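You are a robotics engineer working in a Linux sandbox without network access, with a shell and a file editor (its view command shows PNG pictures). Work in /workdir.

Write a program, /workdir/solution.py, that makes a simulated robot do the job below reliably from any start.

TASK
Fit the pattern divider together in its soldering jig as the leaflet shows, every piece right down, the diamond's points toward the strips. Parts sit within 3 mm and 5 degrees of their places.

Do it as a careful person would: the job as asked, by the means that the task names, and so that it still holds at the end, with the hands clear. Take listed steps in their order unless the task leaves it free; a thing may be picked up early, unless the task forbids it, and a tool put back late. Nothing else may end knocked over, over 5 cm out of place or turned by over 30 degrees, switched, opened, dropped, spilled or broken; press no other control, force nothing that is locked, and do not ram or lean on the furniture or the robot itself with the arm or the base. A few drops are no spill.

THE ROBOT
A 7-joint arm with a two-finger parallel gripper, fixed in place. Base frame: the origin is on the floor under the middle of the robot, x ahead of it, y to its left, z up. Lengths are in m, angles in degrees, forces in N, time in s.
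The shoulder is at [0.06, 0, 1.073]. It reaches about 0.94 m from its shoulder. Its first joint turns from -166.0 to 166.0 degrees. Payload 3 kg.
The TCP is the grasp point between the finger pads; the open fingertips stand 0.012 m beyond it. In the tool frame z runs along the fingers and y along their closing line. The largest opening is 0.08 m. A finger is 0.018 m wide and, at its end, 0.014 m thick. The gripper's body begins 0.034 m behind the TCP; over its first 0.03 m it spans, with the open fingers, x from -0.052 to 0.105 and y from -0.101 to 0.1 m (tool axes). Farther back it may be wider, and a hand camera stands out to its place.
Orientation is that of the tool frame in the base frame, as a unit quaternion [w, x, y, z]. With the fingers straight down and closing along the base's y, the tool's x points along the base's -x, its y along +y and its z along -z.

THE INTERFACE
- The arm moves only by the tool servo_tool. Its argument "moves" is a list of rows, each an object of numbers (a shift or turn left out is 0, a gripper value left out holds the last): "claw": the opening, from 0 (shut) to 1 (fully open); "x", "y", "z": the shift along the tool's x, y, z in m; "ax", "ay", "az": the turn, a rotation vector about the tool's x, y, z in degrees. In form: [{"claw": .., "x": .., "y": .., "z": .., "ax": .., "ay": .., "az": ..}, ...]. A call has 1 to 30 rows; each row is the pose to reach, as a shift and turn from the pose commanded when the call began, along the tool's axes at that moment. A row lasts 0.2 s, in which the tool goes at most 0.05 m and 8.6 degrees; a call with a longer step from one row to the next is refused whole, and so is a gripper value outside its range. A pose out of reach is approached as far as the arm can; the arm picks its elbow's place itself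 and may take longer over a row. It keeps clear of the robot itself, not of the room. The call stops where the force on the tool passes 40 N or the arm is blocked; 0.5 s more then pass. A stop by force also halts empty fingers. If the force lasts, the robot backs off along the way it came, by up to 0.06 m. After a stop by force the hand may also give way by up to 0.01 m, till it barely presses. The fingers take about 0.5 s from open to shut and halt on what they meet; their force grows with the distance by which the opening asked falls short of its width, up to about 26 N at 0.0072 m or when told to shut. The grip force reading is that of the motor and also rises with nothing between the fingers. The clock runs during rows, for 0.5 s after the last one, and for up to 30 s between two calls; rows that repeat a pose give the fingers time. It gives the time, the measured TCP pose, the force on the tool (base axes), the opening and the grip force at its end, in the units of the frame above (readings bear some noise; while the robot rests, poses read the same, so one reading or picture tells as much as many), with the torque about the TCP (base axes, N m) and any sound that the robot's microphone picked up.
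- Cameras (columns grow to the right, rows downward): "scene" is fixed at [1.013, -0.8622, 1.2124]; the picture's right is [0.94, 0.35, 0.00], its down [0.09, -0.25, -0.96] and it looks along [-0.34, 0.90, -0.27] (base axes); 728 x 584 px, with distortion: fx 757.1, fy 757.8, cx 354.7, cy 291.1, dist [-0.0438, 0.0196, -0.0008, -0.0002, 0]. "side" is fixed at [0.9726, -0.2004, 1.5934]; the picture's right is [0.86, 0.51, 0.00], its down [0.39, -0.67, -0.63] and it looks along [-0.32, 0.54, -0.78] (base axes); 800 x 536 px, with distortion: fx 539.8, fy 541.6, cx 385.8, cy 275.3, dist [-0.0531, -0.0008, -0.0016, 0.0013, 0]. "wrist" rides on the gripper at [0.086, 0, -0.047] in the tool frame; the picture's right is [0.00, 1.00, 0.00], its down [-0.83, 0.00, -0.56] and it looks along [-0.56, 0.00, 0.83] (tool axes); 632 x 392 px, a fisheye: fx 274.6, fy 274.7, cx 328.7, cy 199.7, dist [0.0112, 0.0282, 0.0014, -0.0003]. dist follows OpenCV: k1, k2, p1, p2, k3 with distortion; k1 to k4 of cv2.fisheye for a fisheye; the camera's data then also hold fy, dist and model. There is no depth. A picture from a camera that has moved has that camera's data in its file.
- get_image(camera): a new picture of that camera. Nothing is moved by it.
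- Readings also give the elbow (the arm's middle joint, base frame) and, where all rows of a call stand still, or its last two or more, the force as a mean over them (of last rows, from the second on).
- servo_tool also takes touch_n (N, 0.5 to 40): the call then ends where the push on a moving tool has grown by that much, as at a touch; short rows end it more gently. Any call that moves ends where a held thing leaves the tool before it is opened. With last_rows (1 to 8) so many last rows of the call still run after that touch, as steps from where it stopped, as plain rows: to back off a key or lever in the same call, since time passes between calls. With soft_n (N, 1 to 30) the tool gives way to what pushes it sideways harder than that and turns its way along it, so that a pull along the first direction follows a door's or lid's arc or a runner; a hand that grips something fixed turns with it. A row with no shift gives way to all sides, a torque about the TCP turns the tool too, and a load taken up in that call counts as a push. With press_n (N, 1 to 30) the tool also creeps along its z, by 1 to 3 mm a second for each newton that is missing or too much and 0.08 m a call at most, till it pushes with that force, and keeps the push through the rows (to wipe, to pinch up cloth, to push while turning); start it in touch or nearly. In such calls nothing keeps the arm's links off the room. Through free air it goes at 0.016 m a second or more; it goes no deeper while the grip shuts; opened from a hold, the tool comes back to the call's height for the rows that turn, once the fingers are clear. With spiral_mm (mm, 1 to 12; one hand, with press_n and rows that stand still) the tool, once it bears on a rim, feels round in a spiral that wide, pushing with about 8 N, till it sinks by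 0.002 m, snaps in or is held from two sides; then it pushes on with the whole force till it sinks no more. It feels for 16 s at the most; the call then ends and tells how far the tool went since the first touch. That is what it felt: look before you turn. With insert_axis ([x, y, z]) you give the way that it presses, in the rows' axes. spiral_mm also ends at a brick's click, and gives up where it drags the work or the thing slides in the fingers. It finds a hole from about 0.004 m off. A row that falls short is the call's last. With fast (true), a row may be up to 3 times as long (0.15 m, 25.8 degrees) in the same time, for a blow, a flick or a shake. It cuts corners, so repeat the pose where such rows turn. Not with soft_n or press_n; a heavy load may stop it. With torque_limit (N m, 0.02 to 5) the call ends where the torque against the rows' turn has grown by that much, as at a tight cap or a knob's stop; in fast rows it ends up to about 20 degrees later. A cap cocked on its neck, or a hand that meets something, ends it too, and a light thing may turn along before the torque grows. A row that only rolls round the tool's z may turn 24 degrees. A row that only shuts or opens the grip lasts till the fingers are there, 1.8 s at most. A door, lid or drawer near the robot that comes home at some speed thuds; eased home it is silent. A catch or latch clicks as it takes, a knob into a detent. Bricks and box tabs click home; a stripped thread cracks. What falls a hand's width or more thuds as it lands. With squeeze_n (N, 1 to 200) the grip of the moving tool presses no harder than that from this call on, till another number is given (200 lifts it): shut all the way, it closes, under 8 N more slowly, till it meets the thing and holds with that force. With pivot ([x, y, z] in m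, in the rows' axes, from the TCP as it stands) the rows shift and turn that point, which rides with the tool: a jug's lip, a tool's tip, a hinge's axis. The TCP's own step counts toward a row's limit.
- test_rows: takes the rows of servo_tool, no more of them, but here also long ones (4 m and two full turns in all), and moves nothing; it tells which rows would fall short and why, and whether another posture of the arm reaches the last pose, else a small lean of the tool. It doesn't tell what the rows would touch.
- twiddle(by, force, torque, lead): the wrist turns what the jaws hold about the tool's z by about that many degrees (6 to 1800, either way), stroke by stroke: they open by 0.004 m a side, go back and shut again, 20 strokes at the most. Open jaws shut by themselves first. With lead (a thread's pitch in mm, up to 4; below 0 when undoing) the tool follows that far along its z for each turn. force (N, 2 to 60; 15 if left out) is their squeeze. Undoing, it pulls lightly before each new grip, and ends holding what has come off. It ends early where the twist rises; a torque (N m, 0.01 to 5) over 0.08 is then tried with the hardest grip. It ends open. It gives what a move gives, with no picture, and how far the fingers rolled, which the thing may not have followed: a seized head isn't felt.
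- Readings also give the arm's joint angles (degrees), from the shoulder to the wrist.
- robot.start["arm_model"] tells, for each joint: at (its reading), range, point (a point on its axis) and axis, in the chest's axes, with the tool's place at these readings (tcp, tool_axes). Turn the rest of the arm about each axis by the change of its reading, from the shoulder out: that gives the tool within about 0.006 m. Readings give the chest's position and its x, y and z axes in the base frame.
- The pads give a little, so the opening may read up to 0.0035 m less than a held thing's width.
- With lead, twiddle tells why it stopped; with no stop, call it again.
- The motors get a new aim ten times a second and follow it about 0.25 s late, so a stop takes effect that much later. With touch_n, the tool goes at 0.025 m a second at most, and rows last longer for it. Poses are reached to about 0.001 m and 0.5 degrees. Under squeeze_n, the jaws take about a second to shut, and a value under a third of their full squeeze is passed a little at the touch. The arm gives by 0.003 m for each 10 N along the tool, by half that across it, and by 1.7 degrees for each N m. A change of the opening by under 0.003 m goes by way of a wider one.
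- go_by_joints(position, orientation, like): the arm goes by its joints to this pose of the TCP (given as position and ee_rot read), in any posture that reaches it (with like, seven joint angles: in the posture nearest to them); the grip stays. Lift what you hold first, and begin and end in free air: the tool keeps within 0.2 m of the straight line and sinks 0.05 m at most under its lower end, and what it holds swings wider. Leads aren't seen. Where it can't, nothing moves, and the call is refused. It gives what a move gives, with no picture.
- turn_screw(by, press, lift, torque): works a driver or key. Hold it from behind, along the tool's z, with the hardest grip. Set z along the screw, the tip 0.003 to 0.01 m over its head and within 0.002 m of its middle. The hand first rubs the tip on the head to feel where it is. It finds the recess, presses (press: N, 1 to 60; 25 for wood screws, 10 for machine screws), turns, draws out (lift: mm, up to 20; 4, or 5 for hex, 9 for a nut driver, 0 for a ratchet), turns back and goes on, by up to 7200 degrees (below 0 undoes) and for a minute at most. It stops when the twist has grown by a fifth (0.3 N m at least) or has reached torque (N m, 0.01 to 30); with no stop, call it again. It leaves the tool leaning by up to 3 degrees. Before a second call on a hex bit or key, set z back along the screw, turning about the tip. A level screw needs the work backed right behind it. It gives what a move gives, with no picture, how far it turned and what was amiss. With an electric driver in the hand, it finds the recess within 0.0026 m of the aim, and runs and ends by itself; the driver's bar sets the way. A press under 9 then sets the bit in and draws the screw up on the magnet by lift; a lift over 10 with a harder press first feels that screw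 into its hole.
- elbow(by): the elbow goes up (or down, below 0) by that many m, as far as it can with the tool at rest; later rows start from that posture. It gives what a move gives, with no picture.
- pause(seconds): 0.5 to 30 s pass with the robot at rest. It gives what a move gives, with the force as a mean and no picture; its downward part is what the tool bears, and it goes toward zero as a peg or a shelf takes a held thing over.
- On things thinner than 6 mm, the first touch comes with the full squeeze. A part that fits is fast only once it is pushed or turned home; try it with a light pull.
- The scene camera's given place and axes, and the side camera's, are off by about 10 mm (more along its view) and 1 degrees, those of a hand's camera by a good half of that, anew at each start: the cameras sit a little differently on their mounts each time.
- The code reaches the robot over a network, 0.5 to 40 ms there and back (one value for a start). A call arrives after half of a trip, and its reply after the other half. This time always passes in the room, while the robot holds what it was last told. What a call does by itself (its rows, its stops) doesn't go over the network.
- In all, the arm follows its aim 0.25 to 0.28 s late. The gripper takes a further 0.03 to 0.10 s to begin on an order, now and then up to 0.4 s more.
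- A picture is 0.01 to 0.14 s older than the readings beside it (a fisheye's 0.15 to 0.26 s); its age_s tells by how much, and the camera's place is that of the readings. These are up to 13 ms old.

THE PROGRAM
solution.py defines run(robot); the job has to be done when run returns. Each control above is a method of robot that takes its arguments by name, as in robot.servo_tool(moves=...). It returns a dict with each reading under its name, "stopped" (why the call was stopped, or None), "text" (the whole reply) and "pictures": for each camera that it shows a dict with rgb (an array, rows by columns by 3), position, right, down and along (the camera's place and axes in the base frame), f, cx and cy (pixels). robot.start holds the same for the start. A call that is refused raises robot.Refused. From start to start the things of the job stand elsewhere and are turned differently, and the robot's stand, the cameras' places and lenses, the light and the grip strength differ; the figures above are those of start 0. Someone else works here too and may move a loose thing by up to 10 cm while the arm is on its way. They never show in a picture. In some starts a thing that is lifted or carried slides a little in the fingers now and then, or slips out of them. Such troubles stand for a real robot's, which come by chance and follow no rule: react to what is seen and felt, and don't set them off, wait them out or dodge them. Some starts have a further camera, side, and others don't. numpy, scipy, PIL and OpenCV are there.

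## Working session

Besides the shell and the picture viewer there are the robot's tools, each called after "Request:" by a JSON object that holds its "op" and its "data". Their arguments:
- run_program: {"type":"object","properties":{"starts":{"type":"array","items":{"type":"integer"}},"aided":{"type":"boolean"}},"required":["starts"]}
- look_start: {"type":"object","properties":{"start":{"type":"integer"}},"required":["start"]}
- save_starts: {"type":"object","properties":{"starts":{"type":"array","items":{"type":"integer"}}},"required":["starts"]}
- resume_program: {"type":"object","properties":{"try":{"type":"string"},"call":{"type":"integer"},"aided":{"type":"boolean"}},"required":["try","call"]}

Start 0 reads:
time_s: 0.0
position: [0.5511, 0.0622, 1.0366]
ee_rot: [0.0, 0.0, 1.0, 0.0]
ft_force: [0.2, 0.0, -0.1]
moment: [0.0, -0.02, -0.01]
grip_width: 0.0801
gripper_force: 0.0
joint angles: [7.0, -6.7, 0.2, 131.7, 0.0, 55.0, 7.2]
elbow: [0.1078, 0.0062, 1.3944]
chest position: [-0.0001, 0.0001, 1.0729]
chest axes: [[1.0, 0.0, 0.0], [0.0, 1.0, 0.0], [0.0, 0.0, 1.0]]
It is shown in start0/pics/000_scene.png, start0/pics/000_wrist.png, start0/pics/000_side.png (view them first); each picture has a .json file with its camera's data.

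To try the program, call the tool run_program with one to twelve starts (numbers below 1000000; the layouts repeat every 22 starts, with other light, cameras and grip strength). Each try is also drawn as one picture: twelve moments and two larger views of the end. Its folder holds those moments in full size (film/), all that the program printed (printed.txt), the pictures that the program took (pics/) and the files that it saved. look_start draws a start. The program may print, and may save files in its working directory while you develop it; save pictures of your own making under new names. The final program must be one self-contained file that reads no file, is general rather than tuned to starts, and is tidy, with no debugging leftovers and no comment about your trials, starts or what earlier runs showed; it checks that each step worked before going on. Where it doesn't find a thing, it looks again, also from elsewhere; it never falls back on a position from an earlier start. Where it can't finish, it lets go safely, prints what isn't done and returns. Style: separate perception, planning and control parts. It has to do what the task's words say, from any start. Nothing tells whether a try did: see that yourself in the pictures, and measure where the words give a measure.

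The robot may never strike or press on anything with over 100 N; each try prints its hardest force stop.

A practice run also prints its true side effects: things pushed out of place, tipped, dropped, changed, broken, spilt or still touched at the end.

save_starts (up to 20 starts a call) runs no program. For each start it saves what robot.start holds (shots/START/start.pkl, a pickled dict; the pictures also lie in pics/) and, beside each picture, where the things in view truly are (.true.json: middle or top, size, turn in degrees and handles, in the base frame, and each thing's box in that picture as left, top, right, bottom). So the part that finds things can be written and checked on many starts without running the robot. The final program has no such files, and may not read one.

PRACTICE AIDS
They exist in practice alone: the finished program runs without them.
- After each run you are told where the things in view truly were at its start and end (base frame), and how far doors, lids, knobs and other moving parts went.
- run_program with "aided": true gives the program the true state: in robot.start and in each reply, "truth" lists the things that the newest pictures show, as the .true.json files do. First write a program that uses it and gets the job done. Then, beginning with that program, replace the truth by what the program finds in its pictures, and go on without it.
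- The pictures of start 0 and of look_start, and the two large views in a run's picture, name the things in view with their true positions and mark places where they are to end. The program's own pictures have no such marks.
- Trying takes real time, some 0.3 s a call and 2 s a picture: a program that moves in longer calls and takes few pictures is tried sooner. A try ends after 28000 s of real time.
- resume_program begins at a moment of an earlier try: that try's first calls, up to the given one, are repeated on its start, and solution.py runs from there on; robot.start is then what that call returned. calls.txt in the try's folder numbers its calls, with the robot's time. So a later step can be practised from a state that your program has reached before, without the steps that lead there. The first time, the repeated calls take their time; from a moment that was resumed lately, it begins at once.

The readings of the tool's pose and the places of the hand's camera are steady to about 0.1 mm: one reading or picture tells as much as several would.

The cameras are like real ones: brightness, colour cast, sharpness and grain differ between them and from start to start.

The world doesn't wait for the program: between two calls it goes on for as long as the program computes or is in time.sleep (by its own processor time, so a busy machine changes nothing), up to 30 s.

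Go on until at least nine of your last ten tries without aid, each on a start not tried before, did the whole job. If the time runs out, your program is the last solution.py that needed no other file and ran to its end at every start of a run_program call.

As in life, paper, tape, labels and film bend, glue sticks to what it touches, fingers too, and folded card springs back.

```bash
cd /workdir; ls -laR . | head -50; cat start0/pics/*.json; nproc; free -g; python3 -V; pip list 2>/dev/null
```

```text
.:
total 16
drwxr-xr-x  4 agent agent 4096 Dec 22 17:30 .
drwxr-xr-x 22 root  root  4096 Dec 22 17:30 ..
drwxr-xr-x  2 agent agent 4096 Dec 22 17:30 pics
drwxr-xr-x  3 agent agent 4096 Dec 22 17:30 start0

./pics:
total 8
drwxr-xr-x 2 agent agent 4096 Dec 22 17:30 .
drwxr-xr-x 4 agent agent 4096 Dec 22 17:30 ..

./start0:
total 12
drwxr-xr-x 3 agent agent 4096 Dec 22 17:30 .
drwxr-xr-x 4 agent agent 4096 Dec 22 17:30 ..
drwxr-xr-x 2 agent agent 4096 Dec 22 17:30 pics

./start0/pics:
total 1496
drwxr-xr-x 2 agent agent   4096 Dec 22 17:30 .
drwxr-xr-x 3 agent agent   4096 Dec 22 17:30 ..
-rw-r--r-- 1 agent agent    277 Jan  1  1970 000_scene.json
-rw-r--r-- 1 agent agent 551522 Jan  1  1970 000_scene.png
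-rw-r--r-- 1 agent agent    276 Jan  1  1970 000_side.json
-rw-r--r-- 1 agent agent 601810 Jan  1  1970 000_side.png
-rw-r--r-- 1 agent agent    265 Jan  1  1970 000_wrist.json
-rw-r--r-- 1 agent agent 355809 Jan  1  1970 000_wrist.png
{"position": [1.013, -0.8622, 1.2124], "right": [0.9368, 0.3498, 0.0], "down": [0.0928, -0.2486, -0.9642], "along": [-0.3373, 0.9032, -0.2653], "f": 757.1, "cx": 354.7, "cy": 291.1, "fy": 757.8, "dist": [-0.0438, 0.0196, -0.0008, -0.0002, 0], "model": "radial", "age_s": 0.028}{"position": [0.9726, -0.2004, 1.5934], "right": [0.8627, 0.5058, 0.0], "down": [0.3935, -0.6712, -0.6283], "along": [-0.3178, 0.542, -0.778], "f": 539.8, "cx": 385.8, "cy": 275.3, "fy": 541.6, "dist": [-0.0531, -0.0008, -0.0016, 0.0013, 0], "model": "radial", "age_s": 0.044}{"position": [0.4646, 0.0615, 1.0841], "right": [0.001, 1.0, 0.0008], "down": [0.826, -0.0013, 0.5638], "along": [0.5638, 0.0, -0.826], "f": 274.6, "cx": 328.7, "cy": 199.7, "fy": 274.7, "dist": [0.0112, 0.0282, 0.0014, -0.0003], "model": "fisheye", "age_s": 0.227}2
               total        used        free      shared  buff/cache   available
Mem:               3           0           3           0           0           3
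Swap:              0           0           0
Python 3.13.15
```

View /workdir/start0/pics/000_scene.png

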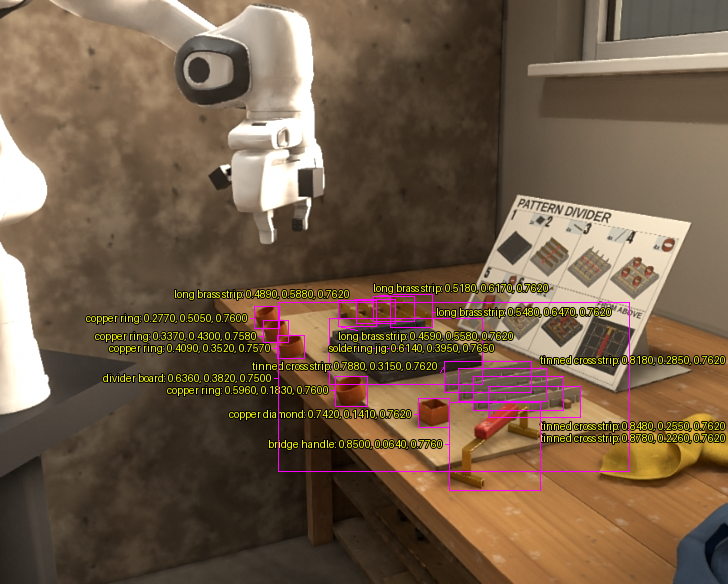

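View /workdir/start0/pics/000_wrist.png

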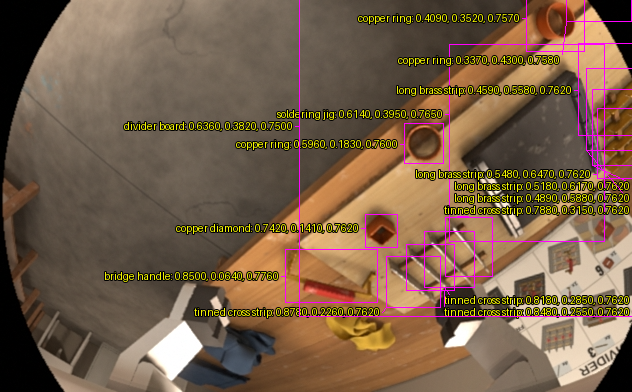

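View /workdir/start0/pics/000_side.png

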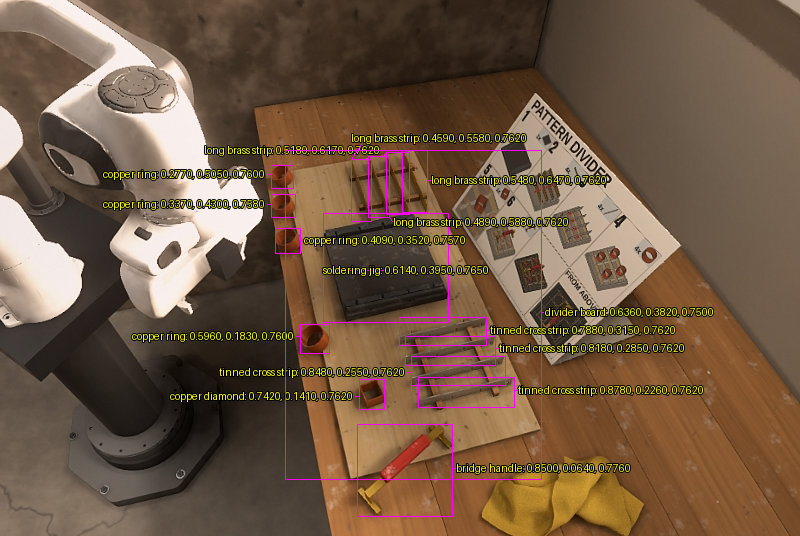

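Request:
{"op": "save_starts", "data": {"starts": [0,1,2,3,4,5,6,7,8,9,10,11,12,13,14,15,16,17,18,19]}}

```text
shots/0: start.pkl, pics/000_scene.true.json, pics/000_wrist.true.json, pics/000_side.true.json
shots/1: start.pkl, pics/000_scene.true.json, pics/000_wrist.true.json, pics/000_side.true.json
shots/2: start.pkl, pics/000_scene.true.json, pics/000_wrist.true.json, pics/000_side.true.json
shots/3: start.pkl, pics/000_scene.true.json, pics/000_wrist.true.json, pics/000_side.true.json
shots/4: start.pkl, pics/000_scene.true.json, pics/000_wrist.true.json, pics/000_side.true.json
shots/5: start.pkl, pics/000_scene.true.json, pics/000_wrist.true.json, pics/000_side.true.json
shots/6: start.pkl, pics/000_scene.true.json, pics/000_wrist.true.json, pics/000_side.true.json
shots/7: start.pkl, pics/000_scene.true.json, pics/000_wrist.true.json, pics/000_side.true.json
shots/8: start.pkl, pics/000_scene.true.json, pics/000_wrist.true.json, pics/000_side.true.json
shots/9: start.pkl, pics/000_scene.true.json, pics/000_wrist.true.json, pics/000_side.true.json
shots/10: start.pkl, pics/000_scene.true.json, pics/000_wrist.true.json, pics/000_side.true.json
shots/11: start.pkl, pics/000_scene.true.json, pics/000_wrist.true.json, pics/000_side.true.json
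shots/12: start.pkl, pics/000_scene.true.json, pics/000_wrist.true.json, pics/000_side.true.json
shots/13: start.pkl, pics/000_scene.true.json, pics/000_wrist.true.json, pics/000_side.true.json
shots/14: start.pkl, pics/000_scene.true.json, pics/000_wrist.true.json, pics/000_side.true.json
shots/15: start.pkl, pics/000_scene.true.json, pics/000_wrist.true.json, pics/000_side.true.json
shots/16: start.pkl, pics/000_scene.true.json, pics/000_wrist.true.json, pics/000_side.true.json
shots/17: start.pkl, pics/000_scene.true.json, pics/000_wrist.true.json, pics/000_side.true.json
shots/18: start.pkl, pics/000_scene.true.json, pics/000_wrist.true.json, pics/000_side.true.json
shots/19: start.pkl, pics/000_scene.true.json, pics/000_wrist.true.json, pics/000_side.true.json
```

```bash
cd /workdir; ls -R shots | head -40; cat shots/0/pics/*.true.json; python3 -c "
import numpy, scipy, cv2, PIL; print(numpy.__version__, scipy.__version__, cv2.__version__, PIL.__version__)"; python3 -c "import matplotlib"; which gcc g++ cc
```

```text
shots:
0
1
10
11
12
13
14
15
16
17
18
19
2
3
4
5
6
7
8
9

shots/0:
pics
start.pkl

shots/0/pics:
000_scene.json
000_scene.png
000_scene.true.json
000_side.json
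000_side.png
000_side.true.json
000_wrist.json
000_wrist.png
000_wrist.true.json

shots/1:
pics
start.pkl
{"time_s": 0.0, "things": [{"name": "soldering jig", "centre": [0.614, 0.395, 0.765], "size": [0.216, 0.2, 0.032], "yaw": 136.0, "tilt": 0, "foot_top_z": [0.749, 0.781], "box": [329, 318, 482, 384]}, {"name": "long brass strip", "centre": [0.548, 0.647, 0.762], "size": [0.19, 0.002, 0.026], "yaw": -45.0, "tilt": 0, "foot_top_z": [0.749, 0.775], "box": [390, 294, 432, 327]}, {"name": "tinned cross strip", "centre": [0.788, 0.315, 0.762], "size": [0.166, 0.002, 0.026], "yaw": 45.0, "tilt": 0, "foot_top_z": [0.749, 0.775], "box": [444, 361, 531, 392]}, {"name": "copper ring", "centre": [0.277, 0.505, 0.76], "size": [0.046, 0.046, 0.026], "yaw": -54.0, "tilt": 21, "foot_top_z": [0.739, 0.782], "box": [254, 306, 279, 328]}, {"name": "long brass strip", "centre": [0.518, 0.617, 0.762], "size": [0.19, 0.002, 0.026], "yaw": -45.0, "tilt": 0, "foot_top_z": [0.749, 0.775], "box": [373, 296, 414, 321]}, {"name": "tinned cross strip", "centre": [0.818, 0.285, 0.762], "size": [0.166, 0.002, 0.026], "yaw": 45.0, "tilt": 0, "foot_top_z": [0.749, 0.775], "box": [458, 368, 546, 401]}, {"name": "copper ring", "centre": [0.337, 0.43, 0.758], "size": [0.046, 0.046, 0.026], "yaw": -25.0, "tilt": 14, "foot_top_z": [0.738, 0.778], "box": [263, 320, 288, 342]}, {"name": "long brass strip", "centre": [0.489, 0.588, 0.762], "size": [0.19, 0.002, 0.026], "yaw": -45.0, "tilt": 0, "foot_top_z": [0.749, 0.775], "box": [356, 299, 395, 323]}, {"name": "tinned cross strip", "centre": [0.848, 0.255, 0.762], "size": [0.166, 0.002, 0.026], "yaw": 45.0, "tilt": 0, "foot_top_z": [0.749, 0.775], "box": [473, 376, 563, 410]}, {"name": "copper ring", "centre": [0.409, 0.352, 0.757], "size": [0.046, 0.046, 0.026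], "yaw": 54.0, "tilt": 12, "foot_top_z": [0.739, 0.776], "box": [277, 335, 304, 358]}, {"name": "long brass strip", "centre": [0.459, 0.558, 0.762], "size": [0.19, 0.002, 0.026], "yaw": -45.0, "tilt": 0, "foot_top_z": [0.749, 0.775], "box": [338, 300, 376, 326]}, {"name": "tinned cross strip", "centre": [0.878, 0.226, 0.762], "size": [0.166, 0.002, 0.026], "yaw": 45.0, "tilt": 0, "foot_top_z": [0.749, 0.775], "box": [488, 386, 580, 417]}, {"name": "copper ring", "centre": [0.596, 0.183, 0.76], "size": [0.046, 0.046, 0.026], "yaw": -167.0, "tilt": 19, "foot_top_z": [0.737, 0.782], "box": [335, 376, 367, 406]}, {"name": "copper diamond", "centre": [0.742, 0.141, 0.762], "size": [0.032, 0.032, 0.026], "yaw": -37.0, "tilt": 0, "foot_top_z": [0.749, 0.775], "box": [418, 398, 449, 427]}, {"name": "bridge handle", "centre": [0.85, 0.064, 0.776], "size": [0.046, 0.158, 0.062], "yaw": 162.0, "tilt": 3, "foot_top_z": [0.74, 0.811], "box": [449, 402, 540, 490]}, {"name": "divider board", "centre": [0.636, 0.382, 0.75], "size": [0.74, 0.32, 0.02], "yaw": -45.0, "tilt": 0, "foot_top_z": [0.74, 0.76], "box": [278, 302, 629, 471]}]}{"time_s": 0.0, "things": [{"name": "soldering jig", "centre": [0.614, 0.395, 0.765], "size": [0.216, 0.2, 0.032], "yaw": 136.0, "tilt": 0, "foot_top_z": [0.749, 0.781], "box": [323, 213, 448, 322]}, {"name": "long brass strip", "centre": [0.548, 0.647, 0.762], "size": [0.19, 0.002, 0.026], "yaw": -45.0, "tilt": 0, "foot_top_z": [0.749, 0.775], "box": [402, 150, 427, 212]}, {"name": "tinned cross strip", "centre": [0.788, 0.315, 0.762], "size": [0.166, 0.002, 0.026], "yaw": 45.0, "tilt": 0, "foot_top_z": [0.749, 0.775], "box": [399, 317, 486, 345]}, {"name": "copper ring", "centre": [0.277, 0.505, 0.76], "size": [0.046, 0.046, 0.026], "yaw": -54.0, "tilt":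 21, "foot_top_z": [0.739, 0.782], "box": [271, 165, 293, 188]}, {"name": "long brass strip", "centre": [0.518, 0.617, 0.762], "size": [0.19, 0.002, 0.026], "yaw": -45.0, "tilt": 0, "foot_top_z": [0.749, 0.775], "box": [386, 152, 409, 214]}, {"name": "tinned cross strip", "centre": [0.818, 0.285, 0.762], "size": [0.166, 0.002, 0.026], "yaw": 45.0, "tilt": 0, "foot_top_z": [0.749, 0.775], "box": [405, 336, 495, 365]}, {"name": "copper ring", "centre": [0.337, 0.43, 0.758], "size": [0.046, 0.046, 0.026], "yaw": -25.0, "tilt": 14, "foot_top_z": [0.738, 0.778], "box": [271, 194, 295, 217]}, {"name": "long brass strip", "centre": [0.489, 0.588, 0.762], "size": [0.19, 0.002, 0.026], "yaw": -45.0, "tilt": 0, "foot_top_z": [0.749, 0.775], "box": [368, 156, 389, 217]}, {"name": "tinned cross strip", "centre": [0.848, 0.255, 0.762], "size": [0.166, 0.002, 0.026], "yaw": 45.0, "tilt": 0, "foot_top_z": [0.749, 0.775], "box": [411, 356, 505, 385]}, {"name": "copper ring", "centre": [0.409, 0.352, 0.757], "size": [0.046, 0.046, 0.026], "yaw": 54.0, "tilt": 12, "foot_top_z": [0.739, 0.776], "box": [275, 228, 300, 253]}, {"name": "long brass strip", "centre": [0.459, 0.558, 0.762], "size": [0.19, 0.002, 0.026], "yaw": -45.0, "tilt": 0, "foot_top_z": [0.749, 0.775], "box": [351, 159, 371, 221]}, {"name": "tinned cross strip", "centre": [0.878, 0.226, 0.762], "size": [0.166, 0.002, 0.026], "yaw": 45.0, "tilt": 0, "foot_top_z": [0.749, 0.775], "box": [418, 377, 514, 407]}, {"name": "copper ring", "centre": [0.596, 0.183, 0.76], "size": [0.046, 0.046, 0.026], "yaw": -167.0, "tilt": 19, "foot_top_z": [0.737, 0.782], "box": [300, 324, 329, 353]}, {"name": "copper diamond", "centre": [0.742, 0.141, 0.762], "size": [0.032, 0.032, 0.026], "yaw": -37.0, "tilt": 0, "foot_top_z": [0.749, 0.775], "box":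 [359, 379, 384, 409]}, {"name": "bridge handle", "centre": [0.85, 0.064, 0.776], "size": [0.046, 0.158, 0.062], "yaw": 162.0, "tilt": 3, "foot_top_z": [0.74, 0.811], "box": [357, 424, 452, 516]}, {"name": "divider board", "centre": [0.636, 0.382, 0.75], "size": [0.74, 0.32, 0.02], "yaw": -45.0, "tilt": 0, "foot_top_z": [0.74, 0.76], "box": [285, 150, 541, 479]}]}{"time_s": 0.0, "things": [{"name": "soldering jig", "centre": [0.614, 0.395, 0.765], "size": [0.216, 0.2, 0.032], "yaw": 136.0, "tilt": 0, "foot_top_z": [0.749, 0.781], "box": [449, 44, 604, 241]}, {"name": "long brass strip", "centre": [0.548, 0.647, 0.762], "size": [0.19, 0.002, 0.026], "yaw": -45.0, "tilt": 0, "foot_top_z": [0.749, 0.775], "box": [597, 108, 660, 178]}, {"name": "tinned cross strip", "centre": [0.788, 0.315, 0.762], "size": [0.166, 0.002, 0.026], "yaw": 45.0, "tilt": 0, "foot_top_z": [0.749, 0.775], "box": [445, 217, 492, 276]}, {"name": "copper ring", "centre": [0.277, 0.505, 0.76], "size": [0.046, 0.046, 0.026], "yaw": -54.0, "tilt": 21, "foot_top_z": [0.739, 0.782]}, {"name": "long brass strip", "centre": [0.518, 0.617, 0.762], "size": [0.19, 0.002, 0.026], "yaw": -45.0, "tilt": 0, "foot_top_z": [0.749, 0.775], "box": [592, 89, 659, 165]}, {"name": "tinned cross strip", "centre": [0.818, 0.285, 0.762], "size": [0.166, 0.002, 0.026], "yaw": 45.0, "tilt": 0, "foot_top_z": [0.749, 0.775], "box": [424, 231, 474, 287]}, {"name": "copper ring", "centre": [0.337, 0.43, 0.758], "size": [0.046, 0.046, 0.026], "yaw": -25.0, "tilt": 14, "foot_top_z": [0.738, 0.778], "box": [566, -53, 631, 21]}, {"name": "long brass strip", "centre": [0.489, 0.588, 0.762], "size": [0.19, 0.002, 0.026], "yaw": -45.0, "tilt": 0, "foot_top_z": [0.749, 0.775], "box": [586, 68, 658, 150]}, {"name": "tinned cross strip", "centre":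 [0.848, 0.255, 0.762], "size": [0.166, 0.002, 0.026], "yaw": 45.0, "tilt": 0, "foot_top_z": [0.749, 0.775], "box": [406, 244, 454, 290]}, {"name": "copper ring", "centre": [0.409, 0.352, 0.757], "size": [0.046, 0.046, 0.026], "yaw": 54.0, "tilt": 12, "foot_top_z": [0.739, 0.776], "box": [526, -10, 584, 51]}, {"name": "long brass strip", "centre": [0.459, 0.558, 0.762], "size": [0.19, 0.002, 0.026], "yaw": -45.0, "tilt": 0, "foot_top_z": [0.749, 0.775], "box": [578, 43, 656, 135]}, {"name": "tinned cross strip", "centre": [0.878, 0.226, 0.762], "size": [0.166, 0.002, 0.026], "yaw": 45.0, "tilt": 0, "foot_top_z": [0.749, 0.775], "box": [386, 256, 440, 307]}, {"name": "copper ring", "centre": [0.596, 0.183, 0.76], "size": [0.046, 0.046, 0.026], "yaw": -167.0, "tilt": 19, "foot_top_z": [0.737, 0.782], "box": [404, 123, 443, 163]}, {"name": "copper diamond", "centre": [0.742, 0.141, 0.762], "size": [0.032, 0.032, 0.026], "yaw": -37.0, "tilt": 0, "foot_top_z": [0.749, 0.775], "box": [365, 214, 397, 247]}, {"name": "bridge handle", "centre": [0.85, 0.064, 0.776], "size": [0.046, 0.158, 0.062], "yaw": 162.0, "tilt": 3, "foot_top_z": [0.74, 0.811], "box": [285, 249, 377, 302]}, {"name": "divider board", "centre": [0.636, 0.382, 0.75], "size": [0.74, 0.32, 0.02], "yaw": -45.0, "tilt": 0, "foot_top_z": [0.74, 0.76], "box": [299, -81, 656, 316]}]}2.3.5 1.16.1 4.12.0 12.3.0Traceback (most recent call last):
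  File "<string>", line 1, in <module>
    import matplotlib
ModuleNotFoundError: No module named 'matplotlib'
which: no gcc in (/usr/local/sbin:/usr/local/bin:/usr/sbin:/usr/bin:/sbin:/bin)
which: no g++ in (/usr/local/sbin:/usr/local/bin:/usr/sbin:/usr/bin:/sbin:/bin)
which: no cc in (/usr/local/sbin:/usr/local/bin:/usr/sbin:/usr/bin:/sbin:/bin)
```

```bash
cd /workdir; cat > dump.py <<'E'
import pickle, json, sys, numpy as np
s=pickle.load(open('shots/0/start.pkl','rb'))
for k,v in s.items():
    if k=='pictures':
        for c,p in v.items(): print(c,{a:(b if a!='rgb' else b.shape) for a,b in p.items()})
    else: print(k,v)
for i in range(20):
    s=pickle.load(open(f'shots/{i}/start.pkl','rb'))
    print('====',i,s['position'],s['ee_rot'],list(s['pictures']))
    seen={}
    import glob
    for f in glob.glob(f'shots/{i}/pics/*.true.json'):
        for t in json.load(open(f))['things']:
            seen[(t['name'],tuple(t['centre']))]=t
    for k in sorted(seen):
        t=seen[k]; print('  ',t['name'],t['centre'],t['size'],t['yaw'],t['tilt'],t['foot_top_z'])
E
python3 dump.py | head -150
```

```text
stopped None
text time_s: 0.0
position: [0.5511, 0.0622, 1.0366]
ee_rot: [0.0, 0.0, 1.0, 0.0]
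ft_force: [0.2, 0.0, -0.1]
moment: [0.0, -0.02, -0.01]
grip_width: 0.0801
gripper_force: 0.0
joint angles: [7.0, -6.7, 0.2, 131.7, 0.0, 55.0, 7.2]
elbow: [0.1078, 0.0062, 1.3944]
chest position: [-0.0001, 0.0001, 1.0729]
chest axes: [[1.0, 0.0, 0.0], [0.0, 1.0, 0.0], [0.0, 0.0, 1.0]]
time_s 0.0
position [0.5511, 0.0622, 1.0366]
ee_rot [0.0, 0.0, 1.0, 0.0]
ft_force [0.2, 0.0, -0.1]
moment [0.0, -0.02, -0.01]
grip_width 0.0801
gripper_force 0.0
joint angles [7.0, -6.7, 0.2, 131.7, 0.0, 55.0, 7.2]
elbow [0.1078, 0.0062, 1.3944]
chest position [-0.0001, 0.0001, 1.0729]
chest axes [[1.0, 0.0, 0.0], [0.0, 1.0, 0.0], [0.0, 0.0, 1.0]]
scene {'position': array([ 1.013 , -0.8622,  1.2124]), 'right': array([0.9368, 0.3498, 0.    ]), 'down': array([ 0.0928, -0.2486, -0.9642]), 'along': array([-0.3373,  0.9032, -0.2653]), 'f': 757.1, 'cx': 354.7, 'cy': 291.1, 'fy': 757.8, 'dist': array([-0.0438,  0.0196, -0.0008, -0.0002,  0.    ]), 'model': 'radial', 'age_s': 0.028, 'rgb': (584, 728, 3)}
wrist {'position': array([0.4646, 0.0615, 1.0841]), 'right': array([1.e-03, 1.e+00, 8.e-04]), 'down': array([ 0.826 , -0.0013,  0.5638]), 'along': array([ 0.5638,  0.    , -0.826 ]), 'f': 274.6, 'cx': 328.7, 'cy': 199.7, 'fy': 274.7, 'dist': array([ 0.0112,  0.0282,  0.0014, -0.0003]), 'model': 'fisheye', 'age_s': 0.227, 'rgb': (392, 632, 3)}
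side {'position': array([ 0.9726, -0.2004,  1.5934]), 'right': array([0.8627, 0.5058, 0.    ]), 'down': array([ 0.3935, -0.6712, -0.6283]), 'along': array([-0.3178,  0.542 , -0.778 ]), 'f': 539.8, 'cx': 385.8, 'cy': 275.3, 'fy': 541.6, 'dist': array([-0.0531, -0.0008, -0.0016,  0.0013,  0.    ]), 'model': 'radial', 'age_s': 0.044, 'rgb': (536, 800, 3)}
arm_model {'at': [7.04, -6.69, 0.17, 131.7, 0.02, 54.99, 7.2], 'range': [[-164.0, 164.0], [-99.0, 99.0], [-164.0, 164.0], [6.0, 174.0], [-164.0, 164.0], [-33.0, 179.0], [-209.0, 119.0]], 'point': [[0.06, 0.0, 0.0], [0.06, 0.0, 0.0], [0.0235, -0.0045, 0.3138], [0.1048, 0.0058, 0.3235], [0.4638, 0.0512, 0.1707], [0.4638, 0.0512, 0.1707], [0.5511, 0.0622, 0.0637]], 'axis': [[0.0, 0.0, 1.0], [-0.1226, 0.9925, 0.0], [-0.1156, -0.0143, 0.9932], [-0.1255, 0.9921, -0.0003], [0.8126, 0.1026, -0.5737], [-0.1253, 0.9921, 0.0], [0.0001, 0.0, -1.0]], 'slides': [False, False, False, False, False, False, False], 'tcp': [0.5511, 0.0622, -0.0363], 'tool_axes': [[-1.0, -0.0001, -0.0001], [-0.0001, 1.0, 0.0], [0.0001, 0.0, -1.0]]}
==== 0 [0.5511, 0.0622, 1.0366] [0.0, 0.0, 1.0, 0.0] ['scene', 'wrist', 'side']
   bridge handle [0.85, 0.064, 0.776] [0.046, 0.158, 0.062] 162.0 3 [0.74, 0.811]
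   copper diamond [0.742, 0.141, 0.762] [0.032, 0.032, 0.026] -37.0 0 [0.749, 0.775]
   copper ring [0.277, 0.505, 0.76] [0.046, 0.046, 0.026] -54.0 21 [0.739, 0.782]
   copper ring [0.337, 0.43, 0.758] [0.046, 0.046, 0.026] -25.0 14 [0.738, 0.778]
   copper ring [0.409, 0.352, 0.757] [0.046, 0.046, 0.026] 54.0 12 [0.739, 0.776]
   copper ring [0.596, 0.183, 0.76] [0.046, 0.046, 0.026] -167.0 19 [0.737, 0.782]
   divider board [0.636, 0.382, 0.75] [0.74, 0.32, 0.02] -45.0 0 [0.74, 0.76]
   long brass strip [0.459, 0.558, 0.762] [0.19, 0.002, 0.026] -45.0 0 [0.749, 0.775]
   long brass strip [0.489, 0.588, 0.762] [0.19, 0.002, 0.026] -45.0 0 [0.749, 0.775]
   long brass strip [0.518, 0.617, 0.762] [0.19, 0.002, 0.026] -45.0 0 [0.749, 0.775]
   long brass strip [0.548, 0.647, 0.762] [0.19, 0.002, 0.026] -45.0 0 [0.749, 0.775]
   soldering jig [0.614, 0.395, 0.765] [0.216, 0.2, 0.032] 136.0 0 [0.749, 0.781]
   tinned cross strip [0.788, 0.315, 0.762] [0.166, 0.002, 0.026] 45.0 0 [0.749, 0.775]
   tinned cross strip [0.818, 0.285, 0.762] [0.166, 0.002, 0.026] 45.0 0 [0.749, 0.775]
   tinned cross strip [0.848, 0.255, 0.762] [0.166, 0.002, 0.026] 45.0 0 [0.749, 0.775]
   tinned cross strip [0.878, 0.226, 0.762] [0.166, 0.002, 0.026] 45.0 0 [0.749, 0.775]
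==== 1 [0.4088, 0.127, 1.0933] [0.0, 0.0, 1.0, 0.0] ['scene', 'wrist', 'side']
   bridge handle [0.819, 0.157, 0.78] [0.046, 0.158, 0.062] -45.0 0 [0.749, 0.811]
   copper diamond [0.692, 0.083, 0.762] [0.032, 0.032, 0.026] 140.0 0 [0.749, 0.775]
   copper ring [0.221, 0.536, 0.762] [0.046, 0.046, 0.026] 180.0 0 [0.749, 0.775]
   copper ring [0.322, 0.533, 0.762] [0.046, 0.046, 0.026] 128.0 0 [0.749, 0.775]
   copper ring [0.351, 0.35, 0.759] [0.046, 0.046, 0.026] 47.0 15 [0.74, 0.777]
   copper ring [0.535, 0.167, 0.759] [0.046, 0.046, 0.026] 107.0 15 [0.738, 0.779]
   long brass strip [0.388, 0.558, 0.762] [0.19, 0.002, 0.026] -45.0 0 [0.749, 0.775]
   long brass strip [0.418, 0.588, 0.762] [0.19, 0.002, 0.026] -45.0 0 [0.749, 0.775]
   long brass strip [0.448, 0.617, 0.762] [0.19, 0.002, 0.026] -45.0 0 [0.749, 0.775]
   long brass strip [0.477, 0.647, 0.762] [0.19, 0.002, 0.026] -45.0 0 [0.749, 0.775]
   soldering jig [0.573, 0.389, 0.765] [0.216, 0.2, 0.032] -45.0 0 [0.749, 0.781]
   tinned cross strip [0.718, 0.315, 0.762] [0.166, 0.002, 0.026] 45.0 0 [0.749, 0.775]
   tinned cross strip [0.747, 0.285, 0.762] [0.166, 0.002, 0.026] 45.0 0 [0.749, 0.775]
   tinned cross strip [0.777, 0.255, 0.762] [0.166, 0.002, 0.026] 45.0 0 [0.749, 0.775]
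   tinned cross strip [0.807, 0.226, 0.762] [0.166, 0.002, 0.026] 45.0 0 [0.749, 0.775]
==== 2 [0.1824, 0.3821, 1.0513] [0.0, 0.0, 1.0, 0.0] ['scene', 'wrist', 'side']
   bridge handle [0.767, 0.027, 0.776] [0.046, 0.158, 0.062] -52.0 3 [0.74, 0.811]
   copper diamond [0.636, 0.057, 0.758] [0.032, 0.032, 0.026] -103.0 20 [0.74, 0.775]
   copper ring [0.273, 0.42, 0.758] [0.046, 0.046, 0.026] -110.0 13 [0.738, 0.777]
   copper ring [0.393, 0.478, 0.762] [0.046, 0.046, 0.026] -134.0 0 [0.749, 0.775]
   copper ring [0.399, 0.383, 0.762] [0.046, 0.046, 0.026] -135.0 0 [0.749, 0.775]
   copper ring [0.535, 0.21, 0.762] [0.046, 0.046, 0.026] 45.0 0 [0.749, 0.775]
   long brass strip [0.424, 0.523, 0.762] [0.19, 0.002, 0.026] -45.0 0 [0.749, 0.775]
   long brass strip [0.453, 0.552, 0.762] [0.19, 0.002, 0.026] -45.0 0 [0.749, 0.775]
   long brass strip [0.483, 0.582, 0.762] [0.19, 0.002, 0.026] -45.0 0 [0.749, 0.775]
   long brass strip [0.513, 0.612, 0.762] [0.19, 0.002, 0.026] -45.0 0 [0.749, 0.775]
   soldering jig [0.608, 0.354, 0.765] [0.216, 0.2, 0.032] -45.0 0 [0.749, 0.781]
   tinned cross strip [0.753, 0.279, 0.762] [0.166, 0.002, 0.026] 45.0 0 [0.749, 0.775]
   tinned cross strip [0.783, 0.25, 0.762] [0.166, 0.002, 0.026] 45.0 0 [0.749, 0.775]
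   tinned cross strip [0.812, 0.22, 0.762] [0.166, 0.002, 0.026] 45.0 0 [0.749, 0.775]
   tinned cross strip [0.842, 0.19, 0.762] [0.166, 0.002, 0.026] 45.0 0 [0.749, 0.775]
==== 3 [0.445, 0.176, 1.0358] [0.0, 0.0, 1.0, 0.0] ['scene', 'wrist', 'side']
   bridge handle [0.832, 0.175, 0.78] [0.046, 0.158, 0.062] -33.0 0 [0.749, 0.811]
   copper diamond [0.713, 0.122, 0.762] [0.032, 0.032, 0.026] -14.0 0 [0.749, 0.775]
   copper ring [0.32, 0.605, 0.762] [0.046, 0.046, 0.026] -10.0 0 [0.749, 0.775]
   copper ring [0.378, 0.535, 0.762] [0.046, 0.046, 0.026] 118.0 0 [0.749, 0.775]
   copper ring [0.403, 0.45, 0.762] [0.046, 0.046, 0.026] 31.0 0 [0.749, 0.775]
   copper ring [0.626, 0.174, 0.762] [0.046, 0.046, 0.026] -38.0 0 [0.749, 0.775]
   divider board [0.601, 0.417, 0.75] [0.74, 0.32, 0.02] -45.0 0 [0.74, 0.76]
   long brass strip [0.424, 0.593, 0.762] [0.19, 0.002, 0.026] -45.0 0 [0.749, 0.775]
   long brass strip [0.453, 0.623, 0.762] [0.19, 0.002, 0.026] -45.0 0 [0.749, 0.775]
   long brass strip [0.483, 0.653, 0.762] [0.19, 0.002, 0.026] -45.0 0 [0.749, 0.775]
   long brass strip [0.513, 0.682, 0.762] [0.19, 0.002, 0.026] -45.0 0 [0.749, 0.775]
   soldering jig [0.608, 0.424, 0.765] [0.216, 0.2, 0.032] -45.0 0 [0.749, 0.781]
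   tinned cross strip [0.753, 0.35, 0.762] [0.166, 0.002, 0.026] 45.0 0 [0.749, 0.775]
   tinned cross strip [0.783, 0.32, 0.762] [0.166, 0.002, 0.026] 45.0 0 [0.749, 0.775]
   tinned cross strip [0.812, 0.291, 0.762] [0.166, 0.002, 0.026] 45.0 0 [0.749, 0.775]
   tinned cross strip [0.842, 0.261, 0.762] [0.166, 0.002, 0.026] 45.0 0 [0.749, 0.775]
==== 4 [0.5059, 0.1505, 0.9999] [0.0, 0.0, 1.0, 0.0] ['scene', 'wrist', 'side']
   bridge handle [0.879, 0.122, 0.78] [0.046, 0.158, 0.062] -29.0 0 [0.749, 0.811]
   copper diamond [0.68, 0.114, 0.762] [0.032, 0.032, 0.026] -147.0 0 [0.749, 0.775]
   copper ring [0.247, 0.505, 0.762] [0.046, 0.046, 0.026] -26.0 0 [0.749, 0.775]
   copper ring [0.298, 0.397, 0.758] [0.046, 0.046, 0.026] 120.0 14 [0.739, 0.777]
   copper ring [0.399, 0.29, 0.757] [0.046, 0.046, 0.026] 119.0 12 [0.739, 0.776]
   copper ring [0.577, 0.185, 0.762] [0.046, 0.046, 0.026] 92.0 0 [0.749, 0.775]
   divider board [0.601, 0.346, 0.75] [0.74, 0.32, 0.02] -45.0 0 [0.74, 0.76]
   long brass strip [0.424, 0.523, 0.762] [0.19, 0.002, 0.026] -45.0 0 [0.749, 0.775]
   long brass strip [0.453, 0.552, 0.762] [0.19, 0.002, 0.026] -45.0 0 [0.749, 0.775]
   long brass strip [0.483, 0.582, 0.762] [0.19, 0.002, 0.026] -45.0 0 [0.749, 0.775]
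   long brass strip [0.513, 0.612, 0.762] [0.19, 0.002, 0.026] -45.0 0 [0.749, 0.775]
   soldering jig [0.638, 0.371, 0.765] [0.216, 0.2, 0.032] -47.0 0 [0.749, 0.781]
   tinned cross strip [0.753, 0.279, 0.762] [0.166, 0.002, 0.026] 45.0 0 [0.749, 0.775]
   tinned cross strip [0.783, 0.25, 0.762] [0.166, 0.002, 0.026] 45.0 0 [0.749, 0.775]
   tinned cross strip [0.812, 0.22, 0.762] [0.166, 0.002, 0.026] 45.0 0 [0.749, 0.775]
   tinned cross strip [0.842, 0.19, 0.762] [0.166, 0.002, 0.026] 45.0 0 [0.749, 0.775]
==== 5 [0.4027, 0.2708, 1.0655] [0.0, 0.0, 1.0, 0.0] ['scene', 'wrist', 'side']
   bridge handle [0.811, 0.104, 0.776] [0.046, 0.158, 0.062] -19.0 3 [0.74, 0.811]
   copper diamond [0.722, 0.193, 0.762] [0.032, 0.032, 0.026] -106.0 0 [0.749, 0.775]
   copper ring [0.223, 0.571, 0.758] [0.046, 0.046, 0.026] -102.0 14 [0.74, 0.776]
   copper ring [0.335, 0.529, 0.762] [0.046, 0.046, 0.026] -112.0 0 [0.749, 0.775]
   copper ring [0.353, 0.417, 0.758] [0.046, 0.046, 0.026] 108.0 15 [0.738, 0.779]
   copper ring [0.625, 0.185, 0.762] [0.046, 0.046, 0.026] 75.0 0 [0.749, 0.775]
   divider board [0.601, 0.417, 0.75] [0.74, 0.32, 0.02] -45.0 0 [0.74, 0.76]
   long brass strip [0.424, 0.593, 0.762] [0.19, 0.002, 0.026] -45.0 0 [0.749, 0.775]
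   long brass strip [0.453, 0.623, 0.762] [0.19, 0.002, 0.026] -45.0 0 [0.749, 0.775]
   long brass strip [0.483, 0.653, 0.762] [0.19, 0.002, 0.026] -45.0 0 [0.749, 0.775]
   long brass strip [0.513, 0.682, 0.762] [0.19, 0.002, 0.026] -45.0 0 [0.749, 0.775]
   soldering jig [0.608, 0.424, 0.765] [0.216, 0.2, 0.032] -45.0 0 [0.749, 0.781]
   tinned cross strip [0.753, 0.35, 0.762] [0.166, 0.002, 0.026] 45.0 0 [0.749, 0.775]
   tinned cross strip [0.783, 0.32, 0.762] [0.166, 0.002, 0.026] 45.0 0 [0.749, 0.775]
   tinned cross strip [0.812, 0.291, 0.762] [0.166, 0.002, 0.026] 45.0 0 [0.749, 0.775]
   tinned cross strip [0.842, 0.261, 0.762] [0.166, 0.002, 0.026] 45.0 0 [0.749, 0.775]
==== 6 [0.2641, 0.3109, 1.0076] [0.0, 0.0, 1.0, 0.0] ['scene', 'wrist', 'side']
   bridge handle [0.819, 0.228, 0.78] [0.046, 0.158, 0.062] -45.0 0 [0.749, 0.811]
   copper diamond [0.695, 0.248, 0.762] [0.032, 0.032, 0.026] -129.0 0 [0.749, 0.775]
   copper ring [0.247, 0.628, 0.762] [0.046, 0.046, 0.026] 74.0 0 [0.749, 0.775]
   copper ring [0.338, 0.431, 0.758] [0.046, 0.046, 0.026] -54.0 14 [0.739, 0.777]
   copper ring [0.355, 0.571, 0.762] [0.046, 0.046, 0.026] 153.0 0 [0.749, 0.775]
   copper ring [0.579, 0.193, 0.759] [0.046, 0.046, 0.026] 110.0 15 [0.738, 0.779]
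   divider board [0.566, 0.453, 0.75] [0.74, 0.32, 0.02] -45.0 0 [0.74, 0.76]
   long brass strip [0.388, 0.629, 0.762] [0.19, 0.002, 0.026] -45.0 0 [0.749, 0.775]
   long brass strip [0.418, 0.658, 0.762] [0.19, 0.002, 0.026] -45.0 0 [0.749, 0.775]
   long brass strip [0.448, 0.688, 0.762] [0.19, 0.002, 0.026] -45.0 0 [0.749, 0.775]
   long brass strip [0.477, 0.718, 0.762] [0.19, 0.002, 0.026] -45.0 0 [0.749, 0.775]
   soldering jig [0.602, 0.448, 0.765] [0.216, 0.2, 0.032] 39.0 0 [0.749, 0.781]
   tinned cross strip [0.718, 0.385, 0.762] [0.166, 0.002, 0.026] 45.0 0 [0.749, 0.775]
   tinned cross strip [0.747, 0.356, 0.762] [0.166, 0.002, 0.026] 45.0 0 [0.749, 0.775]
   tinned cross strip [0.777, 0.326, 0.762] [0.166, 0.002, 0.026] 45.0 0 [0.749, 0.775]
   tinned cross strip [0.807, 0.296, 0.762] [0.166, 0.002, 0.026] 45.0 0 [0.749, 0.775]
==== 7 [0.4238, 0.034, 1.0093] [0.0, 0.0, 1.0, 0.0] ['scene', 'wrist', 'side']
   bridge handle [0.738, 0.057, 0.776] [0.046, 0.158, 0.062] -25.0 3 [0.74, 0.811]
   copper diamond [0.596, 0.105, 0.759] [0.032, 0.032, 0.026] -9.0 15 [0.74, 0.777]
   copper ring [0.199, 0.613, 0.753] [0.046, 0.046, 0.026] -106.0 0 [0.74, 0.766]
   copper ring [0.235, 0.5, 0.762] [0.046, 0.046, 0.026] -35.0 0 [0.749, 0.775]
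   copper ring [0.29, 0.4, 0.757] [0.046, 0.046, 0.026] -110.0 12 [0.738, 0.777]Traceback (most recent call last):
  File "/workdir/dump.py", line 16, in <module>
    t=seen[k]; print('  ',t['name'],t['centre'],t['size'],t['yaw'],t['tilt'],t['foot_top_z'])
               ~~~~~^^^^^^^^^^^^^^^^^^^^^^^^^^^^^^^^^^^^^^^^^^^^^^^^^^^^^^^^^^^^^^^^^^^^^^^^^
BrokenPipeError: [Errno 32] Broken pipe
```

```bash
cd /workdir; mkdir -p v; python3 -c "
import cv2,numpy as np
im=cv2.imread('shots/0/pics/000_scene.png'); cv2.imwrite('v/a.png',cv2.resize(im[180:500,240:728],None,fx=3,fy=3,interpolation=cv2.INTER_CUBIC))
im=cv2.imread('shots/0/pics/000_side.png'); cv2.imwrite('v/b.png',cv2.resize(im[80:536,250:700],None,fx=3,fy=3,interpolation=cv2.INTER_CUBIC))
"
```

```text
(no output)
```

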